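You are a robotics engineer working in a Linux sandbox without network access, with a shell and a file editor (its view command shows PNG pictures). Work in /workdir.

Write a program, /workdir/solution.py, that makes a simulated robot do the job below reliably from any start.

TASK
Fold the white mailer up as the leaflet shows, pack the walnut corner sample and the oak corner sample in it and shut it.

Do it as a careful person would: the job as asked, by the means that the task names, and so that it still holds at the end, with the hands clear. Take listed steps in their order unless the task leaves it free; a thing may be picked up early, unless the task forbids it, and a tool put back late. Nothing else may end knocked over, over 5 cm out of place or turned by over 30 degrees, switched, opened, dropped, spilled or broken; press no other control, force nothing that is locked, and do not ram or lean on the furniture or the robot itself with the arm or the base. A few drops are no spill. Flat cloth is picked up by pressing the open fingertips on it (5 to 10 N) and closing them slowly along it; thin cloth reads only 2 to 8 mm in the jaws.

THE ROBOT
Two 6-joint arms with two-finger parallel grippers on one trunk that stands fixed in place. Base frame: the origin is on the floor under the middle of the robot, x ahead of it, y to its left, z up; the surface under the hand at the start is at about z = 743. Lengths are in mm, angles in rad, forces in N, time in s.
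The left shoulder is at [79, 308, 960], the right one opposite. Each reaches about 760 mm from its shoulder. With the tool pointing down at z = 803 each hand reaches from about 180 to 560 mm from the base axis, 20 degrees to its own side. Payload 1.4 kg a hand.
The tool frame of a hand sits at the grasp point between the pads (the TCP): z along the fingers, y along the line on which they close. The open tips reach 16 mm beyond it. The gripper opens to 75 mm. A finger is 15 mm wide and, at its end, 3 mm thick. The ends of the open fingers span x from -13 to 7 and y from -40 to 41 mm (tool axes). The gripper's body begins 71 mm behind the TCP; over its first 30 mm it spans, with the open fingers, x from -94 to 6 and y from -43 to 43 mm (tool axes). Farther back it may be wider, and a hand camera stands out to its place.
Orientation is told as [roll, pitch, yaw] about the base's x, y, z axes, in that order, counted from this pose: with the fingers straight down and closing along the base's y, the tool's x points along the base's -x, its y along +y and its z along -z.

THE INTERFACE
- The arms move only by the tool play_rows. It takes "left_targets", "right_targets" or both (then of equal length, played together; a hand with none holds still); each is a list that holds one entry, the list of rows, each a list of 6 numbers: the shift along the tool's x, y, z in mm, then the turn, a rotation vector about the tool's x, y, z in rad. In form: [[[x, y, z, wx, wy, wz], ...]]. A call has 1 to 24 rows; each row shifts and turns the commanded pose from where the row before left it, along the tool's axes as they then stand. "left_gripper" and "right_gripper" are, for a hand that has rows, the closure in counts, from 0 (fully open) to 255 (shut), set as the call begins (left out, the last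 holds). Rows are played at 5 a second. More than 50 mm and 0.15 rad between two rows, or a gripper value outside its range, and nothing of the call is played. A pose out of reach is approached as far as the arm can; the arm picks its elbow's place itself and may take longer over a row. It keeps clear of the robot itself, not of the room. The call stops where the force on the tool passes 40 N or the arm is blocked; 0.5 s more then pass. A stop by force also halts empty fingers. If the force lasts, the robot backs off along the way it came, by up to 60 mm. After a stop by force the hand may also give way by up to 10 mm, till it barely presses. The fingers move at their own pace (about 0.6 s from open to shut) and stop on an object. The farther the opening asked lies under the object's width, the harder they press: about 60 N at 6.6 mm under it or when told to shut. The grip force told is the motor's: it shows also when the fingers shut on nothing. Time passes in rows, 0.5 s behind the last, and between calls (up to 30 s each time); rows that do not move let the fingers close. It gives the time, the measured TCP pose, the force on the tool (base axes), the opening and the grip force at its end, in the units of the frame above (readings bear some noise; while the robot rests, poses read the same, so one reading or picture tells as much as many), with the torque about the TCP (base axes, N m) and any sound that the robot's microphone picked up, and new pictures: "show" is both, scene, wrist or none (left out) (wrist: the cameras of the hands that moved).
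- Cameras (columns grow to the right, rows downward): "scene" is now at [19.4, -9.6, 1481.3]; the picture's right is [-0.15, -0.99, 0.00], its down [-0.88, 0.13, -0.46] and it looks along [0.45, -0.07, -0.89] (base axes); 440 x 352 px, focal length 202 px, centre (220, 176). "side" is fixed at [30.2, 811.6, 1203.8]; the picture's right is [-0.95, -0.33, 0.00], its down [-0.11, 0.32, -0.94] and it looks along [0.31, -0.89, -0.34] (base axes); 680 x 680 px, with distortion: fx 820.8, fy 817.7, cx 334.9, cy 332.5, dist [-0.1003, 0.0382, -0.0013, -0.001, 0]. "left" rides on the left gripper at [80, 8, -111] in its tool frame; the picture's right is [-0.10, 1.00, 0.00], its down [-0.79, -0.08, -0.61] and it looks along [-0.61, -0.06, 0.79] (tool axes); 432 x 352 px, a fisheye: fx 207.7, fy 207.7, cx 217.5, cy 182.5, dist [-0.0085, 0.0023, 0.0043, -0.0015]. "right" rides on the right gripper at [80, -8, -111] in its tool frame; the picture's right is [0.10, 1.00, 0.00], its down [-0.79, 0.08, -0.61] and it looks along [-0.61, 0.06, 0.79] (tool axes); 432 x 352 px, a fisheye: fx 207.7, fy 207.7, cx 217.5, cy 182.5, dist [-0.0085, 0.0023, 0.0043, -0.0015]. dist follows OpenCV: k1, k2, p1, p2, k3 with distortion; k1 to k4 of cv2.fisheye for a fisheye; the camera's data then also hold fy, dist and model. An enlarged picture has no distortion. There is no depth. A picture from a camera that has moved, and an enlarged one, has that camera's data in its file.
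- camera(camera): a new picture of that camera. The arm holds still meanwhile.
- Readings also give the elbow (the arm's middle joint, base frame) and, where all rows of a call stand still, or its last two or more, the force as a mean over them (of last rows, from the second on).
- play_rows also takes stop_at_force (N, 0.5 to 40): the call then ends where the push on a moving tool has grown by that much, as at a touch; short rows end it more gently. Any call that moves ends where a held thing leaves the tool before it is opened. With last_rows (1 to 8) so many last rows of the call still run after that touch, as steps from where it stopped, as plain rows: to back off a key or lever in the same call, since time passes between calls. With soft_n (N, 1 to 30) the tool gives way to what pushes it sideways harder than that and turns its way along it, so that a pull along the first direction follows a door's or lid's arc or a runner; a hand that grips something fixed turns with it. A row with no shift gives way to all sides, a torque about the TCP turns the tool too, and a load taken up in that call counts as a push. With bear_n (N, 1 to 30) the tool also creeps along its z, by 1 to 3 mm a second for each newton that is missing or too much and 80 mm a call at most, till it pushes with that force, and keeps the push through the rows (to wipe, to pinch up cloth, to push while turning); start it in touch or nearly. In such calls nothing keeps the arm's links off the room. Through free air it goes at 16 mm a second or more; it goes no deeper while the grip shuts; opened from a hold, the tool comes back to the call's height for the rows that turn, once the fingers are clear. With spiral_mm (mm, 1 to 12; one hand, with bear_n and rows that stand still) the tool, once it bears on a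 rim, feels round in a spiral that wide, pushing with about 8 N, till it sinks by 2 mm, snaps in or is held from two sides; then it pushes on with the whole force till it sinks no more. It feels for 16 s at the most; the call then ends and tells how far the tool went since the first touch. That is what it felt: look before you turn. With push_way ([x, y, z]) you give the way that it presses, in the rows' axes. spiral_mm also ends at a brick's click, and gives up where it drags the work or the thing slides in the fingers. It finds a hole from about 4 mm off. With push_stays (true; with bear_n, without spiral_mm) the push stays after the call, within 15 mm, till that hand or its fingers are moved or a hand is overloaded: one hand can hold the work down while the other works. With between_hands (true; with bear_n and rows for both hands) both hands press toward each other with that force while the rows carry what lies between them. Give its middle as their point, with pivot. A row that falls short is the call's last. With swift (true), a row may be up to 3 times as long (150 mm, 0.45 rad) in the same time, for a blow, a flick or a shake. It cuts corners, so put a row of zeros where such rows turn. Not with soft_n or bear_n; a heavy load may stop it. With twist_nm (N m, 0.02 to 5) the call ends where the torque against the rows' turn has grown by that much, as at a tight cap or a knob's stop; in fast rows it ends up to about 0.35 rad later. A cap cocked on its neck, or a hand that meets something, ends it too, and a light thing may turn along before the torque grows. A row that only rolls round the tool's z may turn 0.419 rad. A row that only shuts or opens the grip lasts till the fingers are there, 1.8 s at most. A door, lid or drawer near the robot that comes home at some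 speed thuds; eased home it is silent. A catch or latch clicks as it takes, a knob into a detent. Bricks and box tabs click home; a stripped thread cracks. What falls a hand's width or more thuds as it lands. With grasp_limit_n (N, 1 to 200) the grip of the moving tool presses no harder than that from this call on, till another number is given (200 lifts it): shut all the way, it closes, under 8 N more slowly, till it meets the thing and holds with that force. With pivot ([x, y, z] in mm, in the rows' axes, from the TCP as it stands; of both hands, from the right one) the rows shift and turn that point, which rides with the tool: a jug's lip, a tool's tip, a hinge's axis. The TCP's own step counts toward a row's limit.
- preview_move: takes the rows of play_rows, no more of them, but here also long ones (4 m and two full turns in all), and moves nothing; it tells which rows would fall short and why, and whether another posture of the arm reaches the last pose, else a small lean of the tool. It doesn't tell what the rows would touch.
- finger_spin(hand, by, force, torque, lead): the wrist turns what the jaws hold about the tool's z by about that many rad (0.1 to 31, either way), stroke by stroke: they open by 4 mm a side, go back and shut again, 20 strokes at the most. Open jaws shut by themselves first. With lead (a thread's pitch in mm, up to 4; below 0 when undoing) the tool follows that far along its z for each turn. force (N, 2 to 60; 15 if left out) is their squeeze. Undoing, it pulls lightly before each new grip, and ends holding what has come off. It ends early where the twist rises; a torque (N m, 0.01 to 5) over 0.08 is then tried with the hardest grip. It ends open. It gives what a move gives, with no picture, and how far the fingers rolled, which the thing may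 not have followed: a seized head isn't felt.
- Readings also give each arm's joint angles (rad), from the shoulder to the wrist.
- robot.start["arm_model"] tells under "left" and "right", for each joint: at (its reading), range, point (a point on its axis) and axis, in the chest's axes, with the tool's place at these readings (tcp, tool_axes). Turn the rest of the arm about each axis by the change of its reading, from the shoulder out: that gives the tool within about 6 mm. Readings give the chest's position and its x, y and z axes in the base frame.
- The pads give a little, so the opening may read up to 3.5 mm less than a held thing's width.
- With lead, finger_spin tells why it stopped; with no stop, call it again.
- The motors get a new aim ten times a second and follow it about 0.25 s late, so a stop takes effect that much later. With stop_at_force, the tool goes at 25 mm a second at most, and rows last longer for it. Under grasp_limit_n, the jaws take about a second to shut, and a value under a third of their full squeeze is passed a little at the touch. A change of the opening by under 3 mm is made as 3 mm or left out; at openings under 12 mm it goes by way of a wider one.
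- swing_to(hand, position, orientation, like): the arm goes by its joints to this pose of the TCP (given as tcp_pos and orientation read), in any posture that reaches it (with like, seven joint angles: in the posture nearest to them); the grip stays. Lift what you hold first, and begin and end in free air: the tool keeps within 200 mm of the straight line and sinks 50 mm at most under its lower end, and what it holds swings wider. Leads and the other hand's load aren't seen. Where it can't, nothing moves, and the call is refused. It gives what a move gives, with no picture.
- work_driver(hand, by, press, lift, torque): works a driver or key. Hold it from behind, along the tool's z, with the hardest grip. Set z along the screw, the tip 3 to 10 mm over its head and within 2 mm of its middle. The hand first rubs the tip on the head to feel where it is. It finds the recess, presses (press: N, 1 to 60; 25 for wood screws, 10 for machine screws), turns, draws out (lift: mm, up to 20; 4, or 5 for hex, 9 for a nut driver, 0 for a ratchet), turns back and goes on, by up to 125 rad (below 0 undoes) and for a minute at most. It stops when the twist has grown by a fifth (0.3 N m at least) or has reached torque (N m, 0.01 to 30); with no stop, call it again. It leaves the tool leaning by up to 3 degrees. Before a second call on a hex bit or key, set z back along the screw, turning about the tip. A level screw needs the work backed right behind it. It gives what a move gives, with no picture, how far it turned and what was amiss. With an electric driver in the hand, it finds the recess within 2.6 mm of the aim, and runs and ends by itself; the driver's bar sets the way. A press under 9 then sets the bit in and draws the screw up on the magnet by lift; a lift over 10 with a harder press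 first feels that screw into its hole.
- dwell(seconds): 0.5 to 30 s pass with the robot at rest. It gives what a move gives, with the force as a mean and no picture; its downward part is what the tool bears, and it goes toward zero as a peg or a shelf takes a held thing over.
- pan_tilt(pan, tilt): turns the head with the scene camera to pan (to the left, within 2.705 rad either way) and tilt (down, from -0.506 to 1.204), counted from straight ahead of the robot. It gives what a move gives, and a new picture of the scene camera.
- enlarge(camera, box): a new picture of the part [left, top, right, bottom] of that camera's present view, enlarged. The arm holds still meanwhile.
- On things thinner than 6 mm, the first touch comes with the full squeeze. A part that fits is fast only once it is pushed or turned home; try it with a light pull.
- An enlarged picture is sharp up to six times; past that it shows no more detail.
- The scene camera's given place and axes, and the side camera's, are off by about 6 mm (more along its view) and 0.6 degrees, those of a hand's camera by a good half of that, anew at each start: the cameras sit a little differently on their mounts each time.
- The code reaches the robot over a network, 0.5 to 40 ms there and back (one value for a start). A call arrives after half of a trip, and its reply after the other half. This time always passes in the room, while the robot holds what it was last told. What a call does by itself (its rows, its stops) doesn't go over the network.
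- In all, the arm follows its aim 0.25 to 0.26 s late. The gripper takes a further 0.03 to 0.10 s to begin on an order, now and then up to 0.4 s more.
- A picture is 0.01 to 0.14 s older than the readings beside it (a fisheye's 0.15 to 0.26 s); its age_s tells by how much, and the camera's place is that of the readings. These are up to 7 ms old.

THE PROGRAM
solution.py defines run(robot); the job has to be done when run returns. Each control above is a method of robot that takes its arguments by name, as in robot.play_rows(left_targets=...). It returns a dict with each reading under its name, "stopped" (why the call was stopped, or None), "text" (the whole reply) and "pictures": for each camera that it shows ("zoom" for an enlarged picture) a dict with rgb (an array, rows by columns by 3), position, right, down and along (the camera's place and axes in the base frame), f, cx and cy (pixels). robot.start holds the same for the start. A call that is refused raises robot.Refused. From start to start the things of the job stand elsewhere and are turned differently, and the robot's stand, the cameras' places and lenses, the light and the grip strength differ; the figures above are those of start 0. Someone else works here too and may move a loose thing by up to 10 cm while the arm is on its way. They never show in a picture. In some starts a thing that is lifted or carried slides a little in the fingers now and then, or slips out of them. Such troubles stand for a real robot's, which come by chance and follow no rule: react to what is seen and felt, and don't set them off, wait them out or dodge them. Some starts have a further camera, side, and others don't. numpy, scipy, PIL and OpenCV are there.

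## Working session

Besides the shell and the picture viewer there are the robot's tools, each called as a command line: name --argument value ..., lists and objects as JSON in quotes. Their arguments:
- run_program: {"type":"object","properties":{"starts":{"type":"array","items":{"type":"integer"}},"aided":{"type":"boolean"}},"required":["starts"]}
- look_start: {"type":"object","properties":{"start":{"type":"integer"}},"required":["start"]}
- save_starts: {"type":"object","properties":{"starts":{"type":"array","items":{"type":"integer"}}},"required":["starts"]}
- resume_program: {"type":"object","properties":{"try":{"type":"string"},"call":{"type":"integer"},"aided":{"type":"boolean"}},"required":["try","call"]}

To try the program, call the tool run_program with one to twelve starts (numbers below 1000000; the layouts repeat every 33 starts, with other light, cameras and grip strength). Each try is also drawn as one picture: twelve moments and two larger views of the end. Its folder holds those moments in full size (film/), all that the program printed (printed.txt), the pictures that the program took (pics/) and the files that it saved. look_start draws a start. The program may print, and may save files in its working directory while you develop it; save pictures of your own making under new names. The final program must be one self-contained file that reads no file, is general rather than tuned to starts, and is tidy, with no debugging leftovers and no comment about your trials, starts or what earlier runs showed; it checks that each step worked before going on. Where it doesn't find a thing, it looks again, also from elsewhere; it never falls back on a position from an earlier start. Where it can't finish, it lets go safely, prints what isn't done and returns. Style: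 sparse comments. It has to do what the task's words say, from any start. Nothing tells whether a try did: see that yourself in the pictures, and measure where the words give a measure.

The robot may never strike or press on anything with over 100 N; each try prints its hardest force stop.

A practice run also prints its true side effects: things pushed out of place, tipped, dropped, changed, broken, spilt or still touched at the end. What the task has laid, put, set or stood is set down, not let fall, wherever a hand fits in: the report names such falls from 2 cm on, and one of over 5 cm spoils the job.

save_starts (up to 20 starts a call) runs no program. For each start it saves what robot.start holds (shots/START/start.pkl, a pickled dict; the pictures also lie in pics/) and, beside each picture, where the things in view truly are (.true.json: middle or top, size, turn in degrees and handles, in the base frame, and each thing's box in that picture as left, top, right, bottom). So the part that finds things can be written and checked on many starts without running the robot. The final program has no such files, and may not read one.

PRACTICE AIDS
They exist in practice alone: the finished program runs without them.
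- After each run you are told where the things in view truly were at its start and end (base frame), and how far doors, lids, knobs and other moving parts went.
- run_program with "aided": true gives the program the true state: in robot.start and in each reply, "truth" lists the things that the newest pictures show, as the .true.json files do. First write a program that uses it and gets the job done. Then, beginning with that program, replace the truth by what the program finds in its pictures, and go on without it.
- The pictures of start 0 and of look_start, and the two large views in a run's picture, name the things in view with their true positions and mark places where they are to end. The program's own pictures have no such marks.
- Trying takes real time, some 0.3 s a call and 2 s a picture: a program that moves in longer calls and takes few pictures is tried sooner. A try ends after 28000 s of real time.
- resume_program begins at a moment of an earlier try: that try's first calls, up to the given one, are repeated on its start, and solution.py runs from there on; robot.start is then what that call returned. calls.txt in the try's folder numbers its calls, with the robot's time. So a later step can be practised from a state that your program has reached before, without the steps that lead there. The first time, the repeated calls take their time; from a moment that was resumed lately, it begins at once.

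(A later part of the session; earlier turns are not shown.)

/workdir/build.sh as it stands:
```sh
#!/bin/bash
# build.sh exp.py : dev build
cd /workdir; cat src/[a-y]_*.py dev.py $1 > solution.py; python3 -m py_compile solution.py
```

```bash
cd /workdir && cat src/g_fold.py
```

```text
# Rolling a side: angles of its two creases, the fingers' places on the inner and outer wall, push inward and down.
# The finger keeps sliding toward the wall's end, so that its friction folds the upper crease rather than the inner one.
ROLL = ((3, 18, 13, 36, 3, 1), (15, 30, 15, 34, 6, 3), (35, 35, 18, 32, 5.5, 5), (60, 35, 22, 32, 4, 6.5),
        (85, 35, 27, 32, 3, 7), (100, 38, 33, 30, 2, 7), (100, 45, 40, 24, 2, 5), (92, 58, 50, 14, 1, 3))


def crease_moment(width, angle):
    return width * (0.6 + 0.003 * angle)


def outward(panel):
    return np.cross(EZ, PANELS[panel][2])


def across(out, lean, side, flip):
    """Jaws that close along `out`; the wrist leans by `lean` toward `out` and by `side` toward the camera."""
    heading = deg(np.arctan2(out[1], out[0])) + 90 * flip
    return turn(np.cross(EZ, out) * rad(lean)) @ tool_axes(heading, side, heading + 180)


def backed(T, by):
    return T @ frame(None, (0, 0, -by))


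def outer_pad(R, out, opening):
    """The lowest corner of the pad that lies toward `out`, in the tool's axes."""
    return vec(np.clip(-40 * R[2, 0], -6, 6), opening / 2 * np.sign(R[:, 1] @ out), 16)


class Folder(Bench):
    """The single folds. Places and directions are in the axes of the mailer's base."""

    def spot(self, panel, point, angles=None):
        return apply(panel_frames(np.eye(4), {**self.angles, **(angles or {})})[panel], point)

    def at(self, place, R, point=TIP):
        return self.box @ frame(R, vec(*place) - R @ point)

    def way(self, direction):
        return np.asarray(direction, float) @ self.box[:3, :3].T

    def where(self, hand, point=TIP):
        return apply(inverse(self.box) @ self.arms[hand].pose, point)

    def reach(self, hand, T, over, opening, within=None):
        self.travel(hand, T, self.table + over - 16, opening)
        if within:
            self.settle(hand, within=within)

    def stroke(self, hand, pose, force, steps, speed=50., **options):
        return self.move({hand: [pose(t) for t in steps]}, speed, {hand: self.way([force(t) for t in steps])}, **options)

    def press(self, hand, place, R, over, force=20.):
        self.arms[hand].point = TIP
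        T = self.at((*place, 0)[:3], R)
        if self.arms[hand].push.any() and span(T, self.arms[hand].goal) < 10:
            return
        self.reach(hand, shifted(T, 14 * EZ), over, 0, 2)
        self.move({hand: shifted(T, EZ)}, 20)
        self.move({}, pushes={hand: -force * EZ})

    def hold_base(self, hand):
        s = SIDE[hand]
        self.press(hand, (-8, 52 * s), tool_axes(-90 * s, 24, 112 * s), 120)

    def lift_off(self, hand, by=(0, 0, 60)):
        self.move({}, pushes={hand: NO_PUSH})
        self.move({hand: shifted(self.arms[hand].goal, self.way(by))}, 100)

    def stand_by(self, hand):
        s = SIDE[hand]
        if self.arms[hand].push.any():
            self.move({}, pushes={hand: NO_PUSH})
        self.travel(hand, self.at((-30, 230 * s, 130), tool_axes(-90 * s, 22, 90 * s)), self.table + 95)

    def pry(self, hand, panel, edge, flip, side, angle, squeeze=9, weight=19.):
        """One finger stands behind the crease; the other takes the flat panel by its edge and tips it up."""
        arm, out = self.arms[hand], outward(panel)
        R = across(out, 3, side, flip)
        pad, edge = outer_pad(R, out, 75), vec(*edge, -HALF) + 3.5 * out
        arm.point = pad * (1, 0, 1)
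        self.reach(hand, self.at(edge + 8 * EZ, R, pad), 60, 75, 1.5)
        self.move({hand: self.at(edge - 1.5 * EZ, R, pad)}, 20)
        self.move({}, pushes={hand: -8 * EZ})
        self.grip({hand: 64})
        heel = pad * (1, -arm.opening / 75, 1)
        arm.point = heel * (1, 0.75, 1)
        self.move({}, pushes={hand: -weight * EZ})
        r = self.grip({hand: 35}, grasp_limit_n=squeeze)
        LOG('pry', self.where(hand, heel * (1, -1, 1)) - edge + 3.5 * out, arm.opening, r[hand + '_grasp_force'])
        if arm.opening < 50:
            return
        arm.point = heel
        self.move({hand: [self.at(self.where(hand, heel), across(out, -t, side, flip), heel) for t in (0, angle / 2, angle)]}, 35)
        LOG('tilted', arm.opening)

    def end_pry(self, hand, panel):
        self.grip({hand: 75})
        T = shifted(self.arms[hand].goal, self.way(25 * EZ + 4 * outward(panel)))
        self.move({hand: [T, shifted(T, 25 * EZ)]}, 60, {hand: [NO_PUSH] * 2})

    def pry_side(self, hand):
        s = SIDE[hand]
        self.pry(hand, hand + ' inner', (-10, END_Y * s), -s, 0, 42)
        self.end_pry(hand, hand + ' inner')

    def pry_front(self):
        self.pry('left', 'front', (-129.7, 50), 1, 20, 32, 9, 21)
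        self.end_pry('left', 'front')

    def fold_front(self):
        """A pad lifts the loosened wall by its edge and bends it far over, since it springs back."""
        arm, edge, begin = self.arms['left'], vec(-129.7, 62, -HALF), self.angles['front']

        def pose(t, off=0.):
            place = (self.spot('front', edge, {'front': t}) - 13 * EZ if t < 85 else
                     self.spot('front', edge + 13 * EX, {'front': t}))
            R = across(-EX, np.interp(t, (30, 60, 90, 150), (6, 12, 4, -8)), 18, 1)
            return self.at((place[0] - off, place[1], max(place[2], 0.5)), R, arm.point)

        def force(t):
            return vec(np.interp(t, (10, 30, 60, 85, 140), (9, 7.5, 5, 3.8, 2.5)), 0, np.interp(t, (30, 90, 140), (1, 0, -4)))

        R = across(-EX, 0, 18, 1)
        arm.point = outer_pad(R, -EX, 64)
        self.reach('left', shifted(pose(begin, 8), 20 * EZ), 70, 64, 2)
        self.move({'left': [pose(begin, 8), pose(begin, -1)]}, 25)
        self.move({}, pushes={'left': self.way(force(begin))})
        self.stroke('left', pose, force, np.linspace(begin, max(begin, 75), 8)[1:], 40)
        SEE(self, 'left', 75)
        arm.point = outer_pad(R, -EX, 25)
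        self.stroke('left', pose, force, (84, 92, 100, 110, 120, 130, 140, 148), 40, openings={'left': 25})
        SEE(self, 'left', 'front peak')
        self.robot.dwell(seconds=10)
        self.stroke('left', pose, lambda t: force(t) * (t - 90) / 70, (135, 120, 105, 95), 40)
        self.move({'left': [pose(85), pose(72), pose(65, 6)]}, 15, {'left': [NO_PUSH] * 3})
        self.lift_off('left')

    def pin(self, t, y=None, off=0.):
        """The shut left fingers, lying under the lid while the back wall stands at t."""
        def by(angles, values):
            return np.interp(t, angles, values)
        point = (by((30, 70), (186, 172)), y or by((10, 28), (128, 84)), by((28, 80), (-22, -3)) - off)
        R = tool_axes(by((30, 90), (8, -5)), by((10, 28, 50, 130), (57, 80, 78, 70)), by((30, 90), (98, 85)))
        return self.at(self.spot('back', point, {'back': t}), R, vec(6, 0, 16))

    def pry_wing(self):
        self.pry('left', 'left wing', (205, 151.3), -1, 22, 29, 8, 20)
        self.end_pry('left', 'left wing')

    def slip_under_lid(self):
        """The left fingers get under the lid by way of the loosened wing."""
        self.arms['left'].point = vec(6, 0, 16)
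        self.reach('left', self.pin(11, 175), 120, 0, 3)
        self.move({'left': self.pin(11, 138)}, 50)
        SEE(self, 'left', 'under')
        self.move({'left': [self.pin(17, 132), self.pin(22, 110), self.pin(26)]}, 50,
                  {'left': self.way([(0, 0, 1), (0, -3, 1.5), (0, -3, 1.5)])})
        SEE(self, 'left', 'taken')

    def reach_under_lid(self):
        t = self.angles['back']
        self.arms['left'].point = vec(6, 0, 16)
        self.reach('left', self.pin(t, 190, 8), 0, 0, 3)
        self.move({'left': [self.pin(t, 84, 8), self.pin(t)]}, 60)

    def push_back(self, end):
        begin = self.angles['back']

        def force(t):
            return vec(-np.sin(rad(t)), 0, np.cos(rad(t))) * np.interp(t - begin, (0, 30), (1, 2.4))
        self.stroke('left', self.pin, force, np.linspace(begin, end, 10)[1:])
        SEE(self, 'left', 'back peak')

    def loosen_back(self):
        self.push_back(88)
        self.move({'left': [self.pin(t) for t in (70, 55, 42)]}, 80, {'left': NO_PUSH})
        self.lift_off('right')

    def fold_back(self):
        self.push_back(146)
        self.robot.dwell(seconds=10)
        self.move({'left': [self.pin(t) for t in (130, 115, 100, 88)]}, 40, {'left': NO_PUSH})
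        self.move({'left': [self.pin(80), self.pin(70)]}, 12)
        self.move({'left': [self.pin(62, 84, 10), self.pin(62, 190, 10)]}, 100)

    def pinch_pose(self, hand, panel, point, lean, angles):
        """The jaws on both faces of a flap of the raised lid, coming from the side."""
        s, self.arms[hand].point = SIDE[hand], TIP
        R = turn(EY * np.pi / 2) @ tool_axes(-90 * s, lean, 90 * s)
        return panel_frames(self.box, {**self.angles, **angles})[panel] @ frame(R, vec(*point, 0) - R @ TIP)

    def pinch(self, hand, T):
        self.reach(hand, backed(T, 60), 0, 60)
        self.move({hand: T}, 60)
        self.settle(hand, within=3)
        self.grip({hand: 0})

    def straighten_wing(self, hand):
        """A wing that leans inward would catch the side wall."""
        panel = hand + ' wing'
        bent, back, flat = (self.pinch_pose(hand, panel, (205, 122 * SIDE[hand]), 60, {panel: t}) for t in (self.angles[panel], -17, -4))
        self.pinch(hand, bent)
        self.move({hand: back}, 40)
        SEE(self, hand, 'wing back', (50, 0, 130))
        self.move({hand: flat}, 40, openings={hand: 40})
        self.move({hand: backed(flat, 60)}, 80)

    def fold_ear(self, hand, wall):
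        s, name, arm = SIDE[hand], f'{hand} {wall} ear', self.arms[hand]
        arm.point = vec(-7, 0, 16)

        def pose(t, off=0.):
            place = self.spot(name, (96 if wall == 'back' else -96, 155 * s, -4 - off), {name: t})
            toward = np.interp(t, (0, 40), (108, 132)) if wall == 'back' else 95
            return self.at(place, tool_axes(-(71 + toward / 4) * s, np.interp(t, (20, 80), (55, 44)), toward * s), arm.point)

        def force(t):
            return panel_frames(np.eye(4), {**self.angles, name: t})[name][:3, 2] * crease_moment(57, t) / 50

        begin = self.angles.get(name, 0)
        self.reach(hand, shifted(pose(begin, 16), self.way((0, 25 * s, 50))), 130, 0)
        self.move({hand: pose(begin, 16)}, 80)
        self.stroke(hand, pose, force, [*np.linspace(begin, 150, 10), 135, 115, 100])
        self.move({hand: [pose(85), pose(70)]}, 15, {hand: [NO_PUSH] * 2})
        self.move({hand: shifted(pose(70, 10), 70 * EZ)}, 100)

    def ear_jaws(self, hand, y, z):
        self.arms[hand].point = vec(-22, 0, -6)
        return self.at((0, y * SIDE[hand], z), tool_axes(90 * SIDE[hand], 52, 90 * SIDE[hand]), self.arms[hand].point)

    def straddle_ears(self, hand):
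        s = SIDE[hand]
        corners = np.array([self.spot(f'{hand} {wall} ear', (x, 150 * s, 0)) for wall, x in (('front', -121), ('back', 121))])
        y, z = s * corners[:, 1].mean(), corners[:, 2].max()
        self.reach(hand, self.ear_jaws(hand, y, z + 14), 130, 75, 2.5)
        self.move({hand: self.ear_jaws(hand, y, z - 3)}, 20, {hand: -3 * EZ})
        SEE(self, hand, 'on')

    def clamp_ears(self, hand, *openings):
        """The jaws draw the two ears of one side together and down, which holds both walls upright."""
        for opening in openings:
            T = self.ear_jaws(hand, np.interp(opening, (30, 32, 62), (86, 92, 112)), 42 + opening / 3)
            self.move({hand: T}, 20, {hand: -8 * EZ}, {hand: opening})
            SEE(self, hand, opening, (20, 0, 30))

    def side_pose(self, hand, y, z, lean, point=TIP):
        s = SIDE[hand]
        return self.at((-18, s * y, z), across(s * EY, lean, np.interp(lean, (20, 50, 75), (20, 16, 8)), -s), point)

    def behind_side(self, hand, t):
        radius, a = np.interp(t, (0, 15, 80), (88, 50, 54)), rad(t)
        return self.side_pose(hand, WALL_Y + radius * np.cos(a) + 3 * np.sin(a),
                              max(4, radius * np.sin(a) - 6 * np.cos(a)), np.interp(t, (10, 40), (62, 78)))

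    def raise_side(self, hand, begin):
        def force(t):
            return vec(0, -SIDE[hand] * 2.5, 1.5 * np.cos(rad(t))) * min(1, (t - begin) / 15)
        self.stroke(hand, lambda t: self.behind_side(hand, t), force, np.linspace(begin, 90, 7), 35)
        SEE(self, hand, 'raised', (0, 100 * SIDE[hand], 50))

    def side_jaws(self, hand, top, inner, along, height):
        s, angles = SIDE[hand], {hand + ' outer': 90, hand + ' top': top, hand + ' inner': inner}
        tips = self.spot(hand + ' inner', (0, s * (INNER_Y + along), -HALF), angles), vec(0, s * (WALL_Y + HALF), height)
        span, middle = tips[0] - tips[1], np.mean(tips, 0)
        return self.side_pose(hand, s * middle[1], middle[2], deg(np.arctan2(span[2], -s * span[1]))), np.linalg.norm(span)

    def straddle_side(self, hand):
        T, opening = self.side_jaws(hand, *ROLL[0][:4])
        self.move({hand: shifted(T, self.way(12 * SIDE[hand] * EY))}, 40, {hand: NO_PUSH})
        self.grip({hand: opening})

    def roll_side(self, hand, rows):
        """One finger stays on the outer wall; the other wipes the inner wall over and down."""
        for *shape, inward, down in rows:
            T, opening = self.side_jaws(hand, *shape)
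            self.move({hand: T}, 35, {hand: self.way((0, -SIDE[hand] * inward, -down))}, {hand: opening}, grasp_limit_n=20)
            SEE(self, hand, f'{shape[:2]}', (0, 100 * SIDE[hand], 50))

    def squeeze_side(self, hand):
        """The tabs scrape over the base; tilting the shut jaws then draws them into the slots' mouths."""
        out, top, self.heard = self.way((0, SIDE[hand], 0)), vec(-13, 0, -18), ''
        self.move({hand: self.side_pose(hand, 97, 13, -8)}, 20, {hand: 2 * out}, {hand: 34})
        self.move({hand: self.side_pose(hand, 103, 14, -3)}, 20, {hand: 3 * out}, {hand: 0}, grasp_limit_n=200)
        SIDES(self, hand, 'squeezed')
        closed = self.arms[hand].opening < 13
        self.move({hand: self.side_pose(hand, 105, 50, -15, top)}, 20, {hand: -12 * EZ})
        SIDES(self, hand, 'tilted')
        self.move({}, pushes={hand: -5 * EZ})
        self.move({hand: self.side_pose(hand, 105, 20, 0)}, 40, {hand: NO_PUSH}, {hand: 45})
        SIDES(self, hand, 'open')
        self.lift_off(hand)
        return closed

    def click_side(self, hand):
        s = SIDE[hand]
        self.press(hand, (0, 99 * s, 65), tool_axes(-90 * s, 18, 155 * s), 70, 24)
        SIDES(self, hand, self.heard)
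        return self.heard.count('click') >= 2

    def spread_ears(self, hand):
        """The jaws pass between the two ears and open, which bends both far over."""
        s, arm = SIDE[hand], self.arms[hand]
        arm.point = vec(6, 0, 0)

        def go(y, opening, speed, push=0.):
            T = self.at((0, s * y, 35), tool_axes(90 * s, 10, 90 * s), arm.point)
            self.move({hand: T}, speed, {hand: self.way((0, -s * push, 0))}, {hand: opening})
            SEE(self, hand, y)
        self.reach(hand, self.at((0, s * 140, 35), tool_axes(90 * s, 10, 90 * s), arm.point), 90, 36, 2.5)
        for step in ((85, 36, 50, 3), (70, 55, 30, 3), (52, 75, 30, 2), (70, 75, 20), (85, 55, 15), (130, 40, 15)):
            go(*step)

    def back_lid(self, hand):
        """Presses the base down, with the wrist as a stop before the upright lid."""
        self.press(hand, (-18, 30 * SIDE[hand]), tool_axes(0, 10, 180), 85)

    def flap_pose(self, hand, panel, t, opening, off=0.):
        """The jaws astride a wing's crease, with the front pad's end on the wing."""
        s = SIDE[hand]
        R, point = tool_axes(90 * s, 55, 90 * s), (203, 135 * s, -HALF - off)
        self.arms[hand].point = vec(3, -np.sign(R[0, 1]) * opening / 2, 16)
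        return self.at(self.spot(panel, point, {panel: t}), R, self.arms[hand].point)

    def squeeze_flap(self, hand, panel, push):
        for t in (130, 150, 175):
            opening = 42 * np.sin(rad(t)) + 2 if t < 170 else 0
            self.move({hand: self.flap_pose(hand, panel, t, max(opening, 8))}, 30,
                      {hand: self.way(push) * (175 - t) / 50}, {hand: opening})
            SEE(self, hand, t, (50, 0, 130))

    def free_flap(self, hand, panel):
        for t, opening in ((150, 26), (130, 44), (110, 64), (85, 75)):
            self.move({hand: self.flap_pose(hand, panel, t, opening)}, 20, {hand: NO_PUSH}, {hand: opening})
            SEE(self, hand, t, (50, 0, 130))
        self.move({hand: backed(self.arms[hand].goal, 50)}, 80)

    def fold_wing(self, hand):
        panel = hand + ' wing'
        begin = self.angles.get(panel, 0)

        def force(t):
            return 2.2 * vec(-np.cos(rad(t - 10)), -SIDE[hand] * np.sin(rad(t - 10)), 0)

        T = self.flap_pose(hand, panel, begin, 58, 18)
        self.reach(hand, backed(T, 50), 0, 58)
        self.move({hand: T}, 80)
        self.stroke(hand, lambda t: self.flap_pose(hand, panel, t, 58), force, np.linspace(begin, 112, 8)[1:])
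        self.squeeze_flap(hand, panel, (0, -2 * SIDE[hand], 0))

    def fold_tuck(self, hand):
        """One hand pinches the tuck flap and turns it level; the other takes it over and lays it against the lid."""
        lid = self.angles['lid']

        def pose(t):
            return self.pinch_pose(hand, 'tuck', (283, 64 * SIDE[hand]), 78, {'lid': lid - t / 9, 'tuck': t})

        self.pinch(hand, pose(0))
        self.move({}, pushes={hand: -7 * EZ})
        turns = range(10, 95, 12)
        self.move({hand: [pose(t) for t in turns]}, 80)
        self.angles.update(lid=lid - turns[-1] / 9, tuck=turns[-1])
        SEE(self, hand, 'twist', (50, 0, 130))

    def lid_jaws(self, hand, lid, tuck, on_tuck, gap=0.):
        """The jaws astride the edge where lid and tuck flap meet: pose and opening."""
        s, angles = SIDE[hand], {'lid': lid, 'tuck': tuck}
        tips = (self.spot('lid', (TUCK_X - np.interp(lid, (0, 60), (max(10, tuck - 102), 36)), 20 * s, -HALF - gap), angles),
                self.spot('tuck', (TUCK_X + on_tuck, 20 * s, -HALF), angles))
        span = tips[0] - tips[1]
        R = turn(-EY * np.arctan2(span[2], span[0])) @ tool_axes(-87 * s, np.interp(lid, (0, 50), (62, 40)), 95 * s)
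        self.arms[hand].point = vec(5, 0, 16)
        return self.at(np.mean(tips, 0), R, self.arms[hand].point), np.linalg.norm(span)

    def take_over(self, hand):
        other, lid, tuck = OTHER[hand], self.angles['lid'], self.angles['tuck']
        T, opening = self.lid_jaws(hand, lid, tuck, 41, 12)
        self.reach(hand, shifted(T, 22 * EZ), 0, opening, 2.5)
        self.move({hand: T}, 20, {hand: -8 * EZ})
        SEE(self, hand, 'on', (50, 0, 130))
        self.move({}, pushes={other: NO_PUSH}, openings={other: 24})
        self.move({other: backed(self.arms[other].goal, 60)}, 80)
        SEE(self, hand, 'taken', (50, 0, 130))
        self.stand_by(other)

    def shut_lid(self, hand):
        begin = self.angles['lid']
        for lid in np.r_[np.linspace(begin, 60, 5), 69]:
            T, opening = self.lid_jaws(hand, lid, 124, 37)
            self.move({hand: T}, 40, {hand: -np.interp(lid, (0, 60), (6, 2)) * EZ}, {hand: opening})
            SEE(self, hand, lid, (0, 0, 100))
        for lid, tuck, along in ((74, 116, 30), (77, 100, 24), (80, 75, 20), (84, 40, 18), (90, 10, 16)):
            T, opening = self.lid_jaws(hand, lid, tuck, along)
            self.move({hand: T}, 30, {hand: -3 * EZ}, {hand: opening})
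            SEE(self, hand, lid, (0, 0, 60))
        self.move({}, pushes={hand: -7 * EZ})
        SEE(self, hand, 'home', (0, 0, 60))
```

```bash
cd /workdir && cat src/i_job.py && cat e.py && cat go.sh
```

```text
class Job(Carrier):
    """The folds in the leaflet's order, each looked at and repeated till it has worked."""

    def until(self, what, done, act, tries=6, look=None):
        for _ in range(tries):
            if done():
                return
            STAGE(self, what)
            try:
                act()
            except Trouble as trouble:
                LOG('TROUBLE', trouble, [f'{f.name}:{f.lineno}' for f in traceback.extract_tb(trouble.__traceback__)[1:]])
                self.withdraw()
            (look or self.look)()
        if not done():
            raise Trouble(f'could not {what}')

    def withdraw(self):
        self.carrying = False
        for hand, arm in self.arms.items():
            if span(arm.goal, self.rest_pose(hand)) > 40:
                self.move({}, pushes={hand: NO_PUSH}, openings={hand: arm.opening + 12} if arm.opening > 1 else None)
                self.move({hand: shifted(backed(arm.goal, 65), 15 * EZ)}, 80)
        self.rest()

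    def tune_arms(self):
        for hand in SIDE:
            if not (self.calibrate(hand) or self.find_blank() or self.calibrate(hand)):
                raise Trouble(f'the {hand} hand\'s camera does not show the mailer')

    def set_up(self):
        pose, share = match_blank(self.overview(), self.head, self.table)
        self.middle_y = pose[1, 3] if share > 0.5 else 0.
        self.rest()
        self.find_blank()
        self.survey()
        self.tune_arms()
        self.find_samples()
        self.arrange()

    def arrange(self):
        goal = self.work_place()
        LOG('goal', goal[:2, 3], heading_of(goal), self.awkwardness(goal), self.awkwardness(self.box))

        def well_placed():
            return np.sqrt(self.awkwardness(self.box)) < np.sqrt(self.awkwardness(goal)) + 0.8

        in_place = well_placed()
        route = [self.box] if in_place else self.route(goal)
        kept_clear = self.plan.filled([apply(route[-1], zone) for zone in LOW_ZONES])
        kept_clear |= self.plan.distance(np.max([self.blank_cover(pose) for pose in route], 0)) < 15
        self.until('put the samples aside', lambda: not self.in_the_way(kept_clear), lambda: self.park(kept_clear), 8, self.find_samples)
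        if not in_place:
            self.until('slide the mailer within reach', well_placed, lambda: self.slide(self.route(goal)), 8, self.find_blank)
            self.tune_arms()

    def look_inside(self):
        self.look()
        self.find_samples()

    def fill(self):
        self.rest()
        self.look_inside()
        self.until('pack the samples', lambda: all(map(self.in_tray, self.samples)), self.pack, 9, self.look_inside)

    def bend(self, hand):
        return self.angles[hand + ' top'] + self.angles[hand + ' inner']

    def loosen_side(self, hand):
        self.pry_side(hand)
        self.angles.update({hand + ' top': 3, hand + ' inner': 18})
        self.rest(hand)

    def loosen_front(self):
        self.pry_front()
        self.angles['front'] = 10
        self.move({'left': shifted(self.arms['left'].goal, self.way((0, 40, 20)))}, 100)

    def raise_front(self):
        self.press('right', (30, -50), tool_axes(100, 45, -100), 110, 26)
        self.look()
        self.fold_front()
        self.angles['front'] = 80
        self.lift_off('right')

    def loosen_wing(self):
        self.pry_wing()
        self.angles['left wing'] = 12
        self.rest('left')

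    def raise_back(self):
        self.stand_by('left')
        if self.angles['back'] > 28:
            self.reach_under_lid()
        else:
            self.hold_base('right')
            self.look()
            self.slip_under_lid()
            self.angles['back'] = 26
            self.loosen_back()
            self.angles['back'] = 42
        self.press('right', (-20, -163), tool_axes(0, 35, -90), 90, 24)
        self.look()
        if self.angles['back'] < 25:
            raise Trouble('the lid was not lifted')
        self.fold_back()
        self.angles['back'] = 78
        self.lift_off('right')

    def flatten_wing(self, hand):
        self.hold_base(OTHER[hand])
        self.look()
        self.straighten_wing(hand)
        self.angles[hand + ' wing'] = -2

    def turn_ears(self, hand):
        self.stand_by(hand)
        self.hold_base(OTHER[hand])
        self.look()
        for wall in ('back', 'front'):
            if self.angles[f'{hand} {wall} ear'] < 60:
                self.fold_ear(hand, wall)
                self.angles[f'{hand} {wall} ear'] = 75

    def lift_side(self, hand):
        self.arms[hand].point = TIP
        self.reach(hand, self.side_pose(hand, 255, 5, 62), 90, 0, 2)
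        self.look()
        self.raise_side(hand, 0)
        self.angles.update({hand + ' outer': 90, hand + ' front ear': 90, hand + ' back ear': 90})

    def lock_left(self):
        self.stand_by('left')
        self.hold_base('right')
        self.lift_side('left')
        self.move({'left': [self.behind_side('left', t) for t in (70, 50, 35)]}, 60, {'left': NO_PUSH})
        self.angles['left outer'] = 40
        self.lift_off('right', (0, 0, 110))
        self.look()
        self.straddle_ears('right')
        self.clamp_ears('right', 62, 50, 42)
        self.angles.update(front=84, back=82)
        self.look()
        self.raise_side('left', 35)
        self.clamp_ears('right', 36, 32, 30)
        self.angles.update({'front': 88, 'back': 86, 'left outer': 90})
        self.look()
        self.straddle_side('left')
        self.roll_side('left', ROLL[:5])
        self.move({}, pushes={'right': -20 * EZ})
        SEE(self, 'left', 'hard')
        self.roll_side('left', ROLL[5:])
        self.angles.update({'left outer': 90, 'left top': 90, 'left inner': 90})
        self.squeeze_side('left')
        self.locked['left'] = self.click_side('left') or DRY
        self.move({}, pushes={'right': -5 * EZ})
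        self.lift_off('right', (0, 0, 40))
        self.lift_off('left', (0, 0, 15))

    def lock_right(self):
        self.press('left', (-10, 101, 65), tool_axes(90, 35, 90), 80, 20)
        self.spread_ears('right')
        self.lift_off('right')
        self.lift_off('left', (0, 0, 20))
        self.angles.update({'right front ear': 88, 'right back ear': 88})
        self.look()
        self.press('left', (-5, 55), across(EY, 14, 8, -1), 95, 24)
        self.lift_side('right')
        self.look()
        self.straddle_side('right')
        self.roll_side('right', ROLL)
        self.angles.update({'right top': 90, 'right inner': 90})
        self.squeeze_side('right')
        self.stand_by('left')
        self.locked['right'] = self.click_side('right') or DRY
        self.lift_off('right')

    def turn_wing(self, hand):
        other = OTHER[hand]
        self.stand_by(hand)
        self.back_lid(other)
        self.fold_wing(hand)
        self.free_flap(hand, hand + ' wing')
        self.angles[hand + ' wing'] = 90
        self.lift_off(other, (-10, 0, 85))
        self.stand_by(other)

    def fold_up(self):
        angles = self.angles
        self.locked = dict.fromkeys(SIDE, False)
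        for hand in ('right', 'left'):
            self.until(f'loosen the {hand} side', lambda: self.bend(hand) > 12, lambda: self.loosen_side(hand))
        self.until('loosen the left wing', lambda: angles['left wing'] > 7 or angles['back'] > 10, self.loosen_wing)
        self.until('loosen the front wall', lambda: angles['front'] > 7, self.loosen_front)
        self.until('raise the front wall', lambda: angles['front'] > 68, self.raise_front)
        self.until('raise the back wall', lambda: angles['back'] > 66, self.raise_back)
        self.until('flatten the left wing', lambda: angles['left wing'] < 6, lambda: self.flatten_wing('left'))
        for hand in SIDE:
            self.until(f'turn the {hand} ears in', lambda: min(angles[hand + ' front ear'], angles[hand + ' back ear']) > 60,
                       lambda: self.turn_ears(hand))
        self.until('lock the left side', lambda: self.locked['left'], self.lock_left, 1)
        self.until('lock the right side', lambda: self.locked['right'], self.lock_right, 1)
        for hand in ('right', 'left'):
            self.until(f'fold the {hand} wing', lambda: angles[hand + ' wing'] > 83, lambda: self.turn_wing(hand))

    def close_lid(self):
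        self.fold_tuck('left')
        self.take_over('right')
        self.shut_lid('right')
        self.angles.update(lid=90, tuck=90)
        self.lift_off('right', (0, 0, 70))
        self.rest()

    def shut(self):
        self.until('shut the lid', lambda: self.angles['lid'] > 86, self.close_lid, 1)


def run(robot):
    if DRY: return
    b=start(robot,find_ck(robot))
    def st(l): ANG(b,(0,60,50)); LOG(l,*[Spy.truth[k]['now'] for k in ('back wall','front wall','left outer wall','left wall top','left inner wall')],b.arms[L].force.round(),b.arms[R].force.round())
    globals()['SEE']=lambda *a:None
    b.straddle_side(L); b.roll_side(L,ROLL[:4]); st('4'); b.roll_side(L,ROLL[4:5]); st('5')
    for o in (32,36,40,44,50):
        b.clamp_ears(R,o); st(o)
    for o in (36,30):
        b.clamp_ears(R,o); st(o)
    b.roll_side(L,ROLL[5:6]); st('6')
#!/bin/bash
cd /workdir; cat lib0.py e.py > exp.py; ./build.sh exp.py && python3 dry.py 2>&1 | tail -25
```

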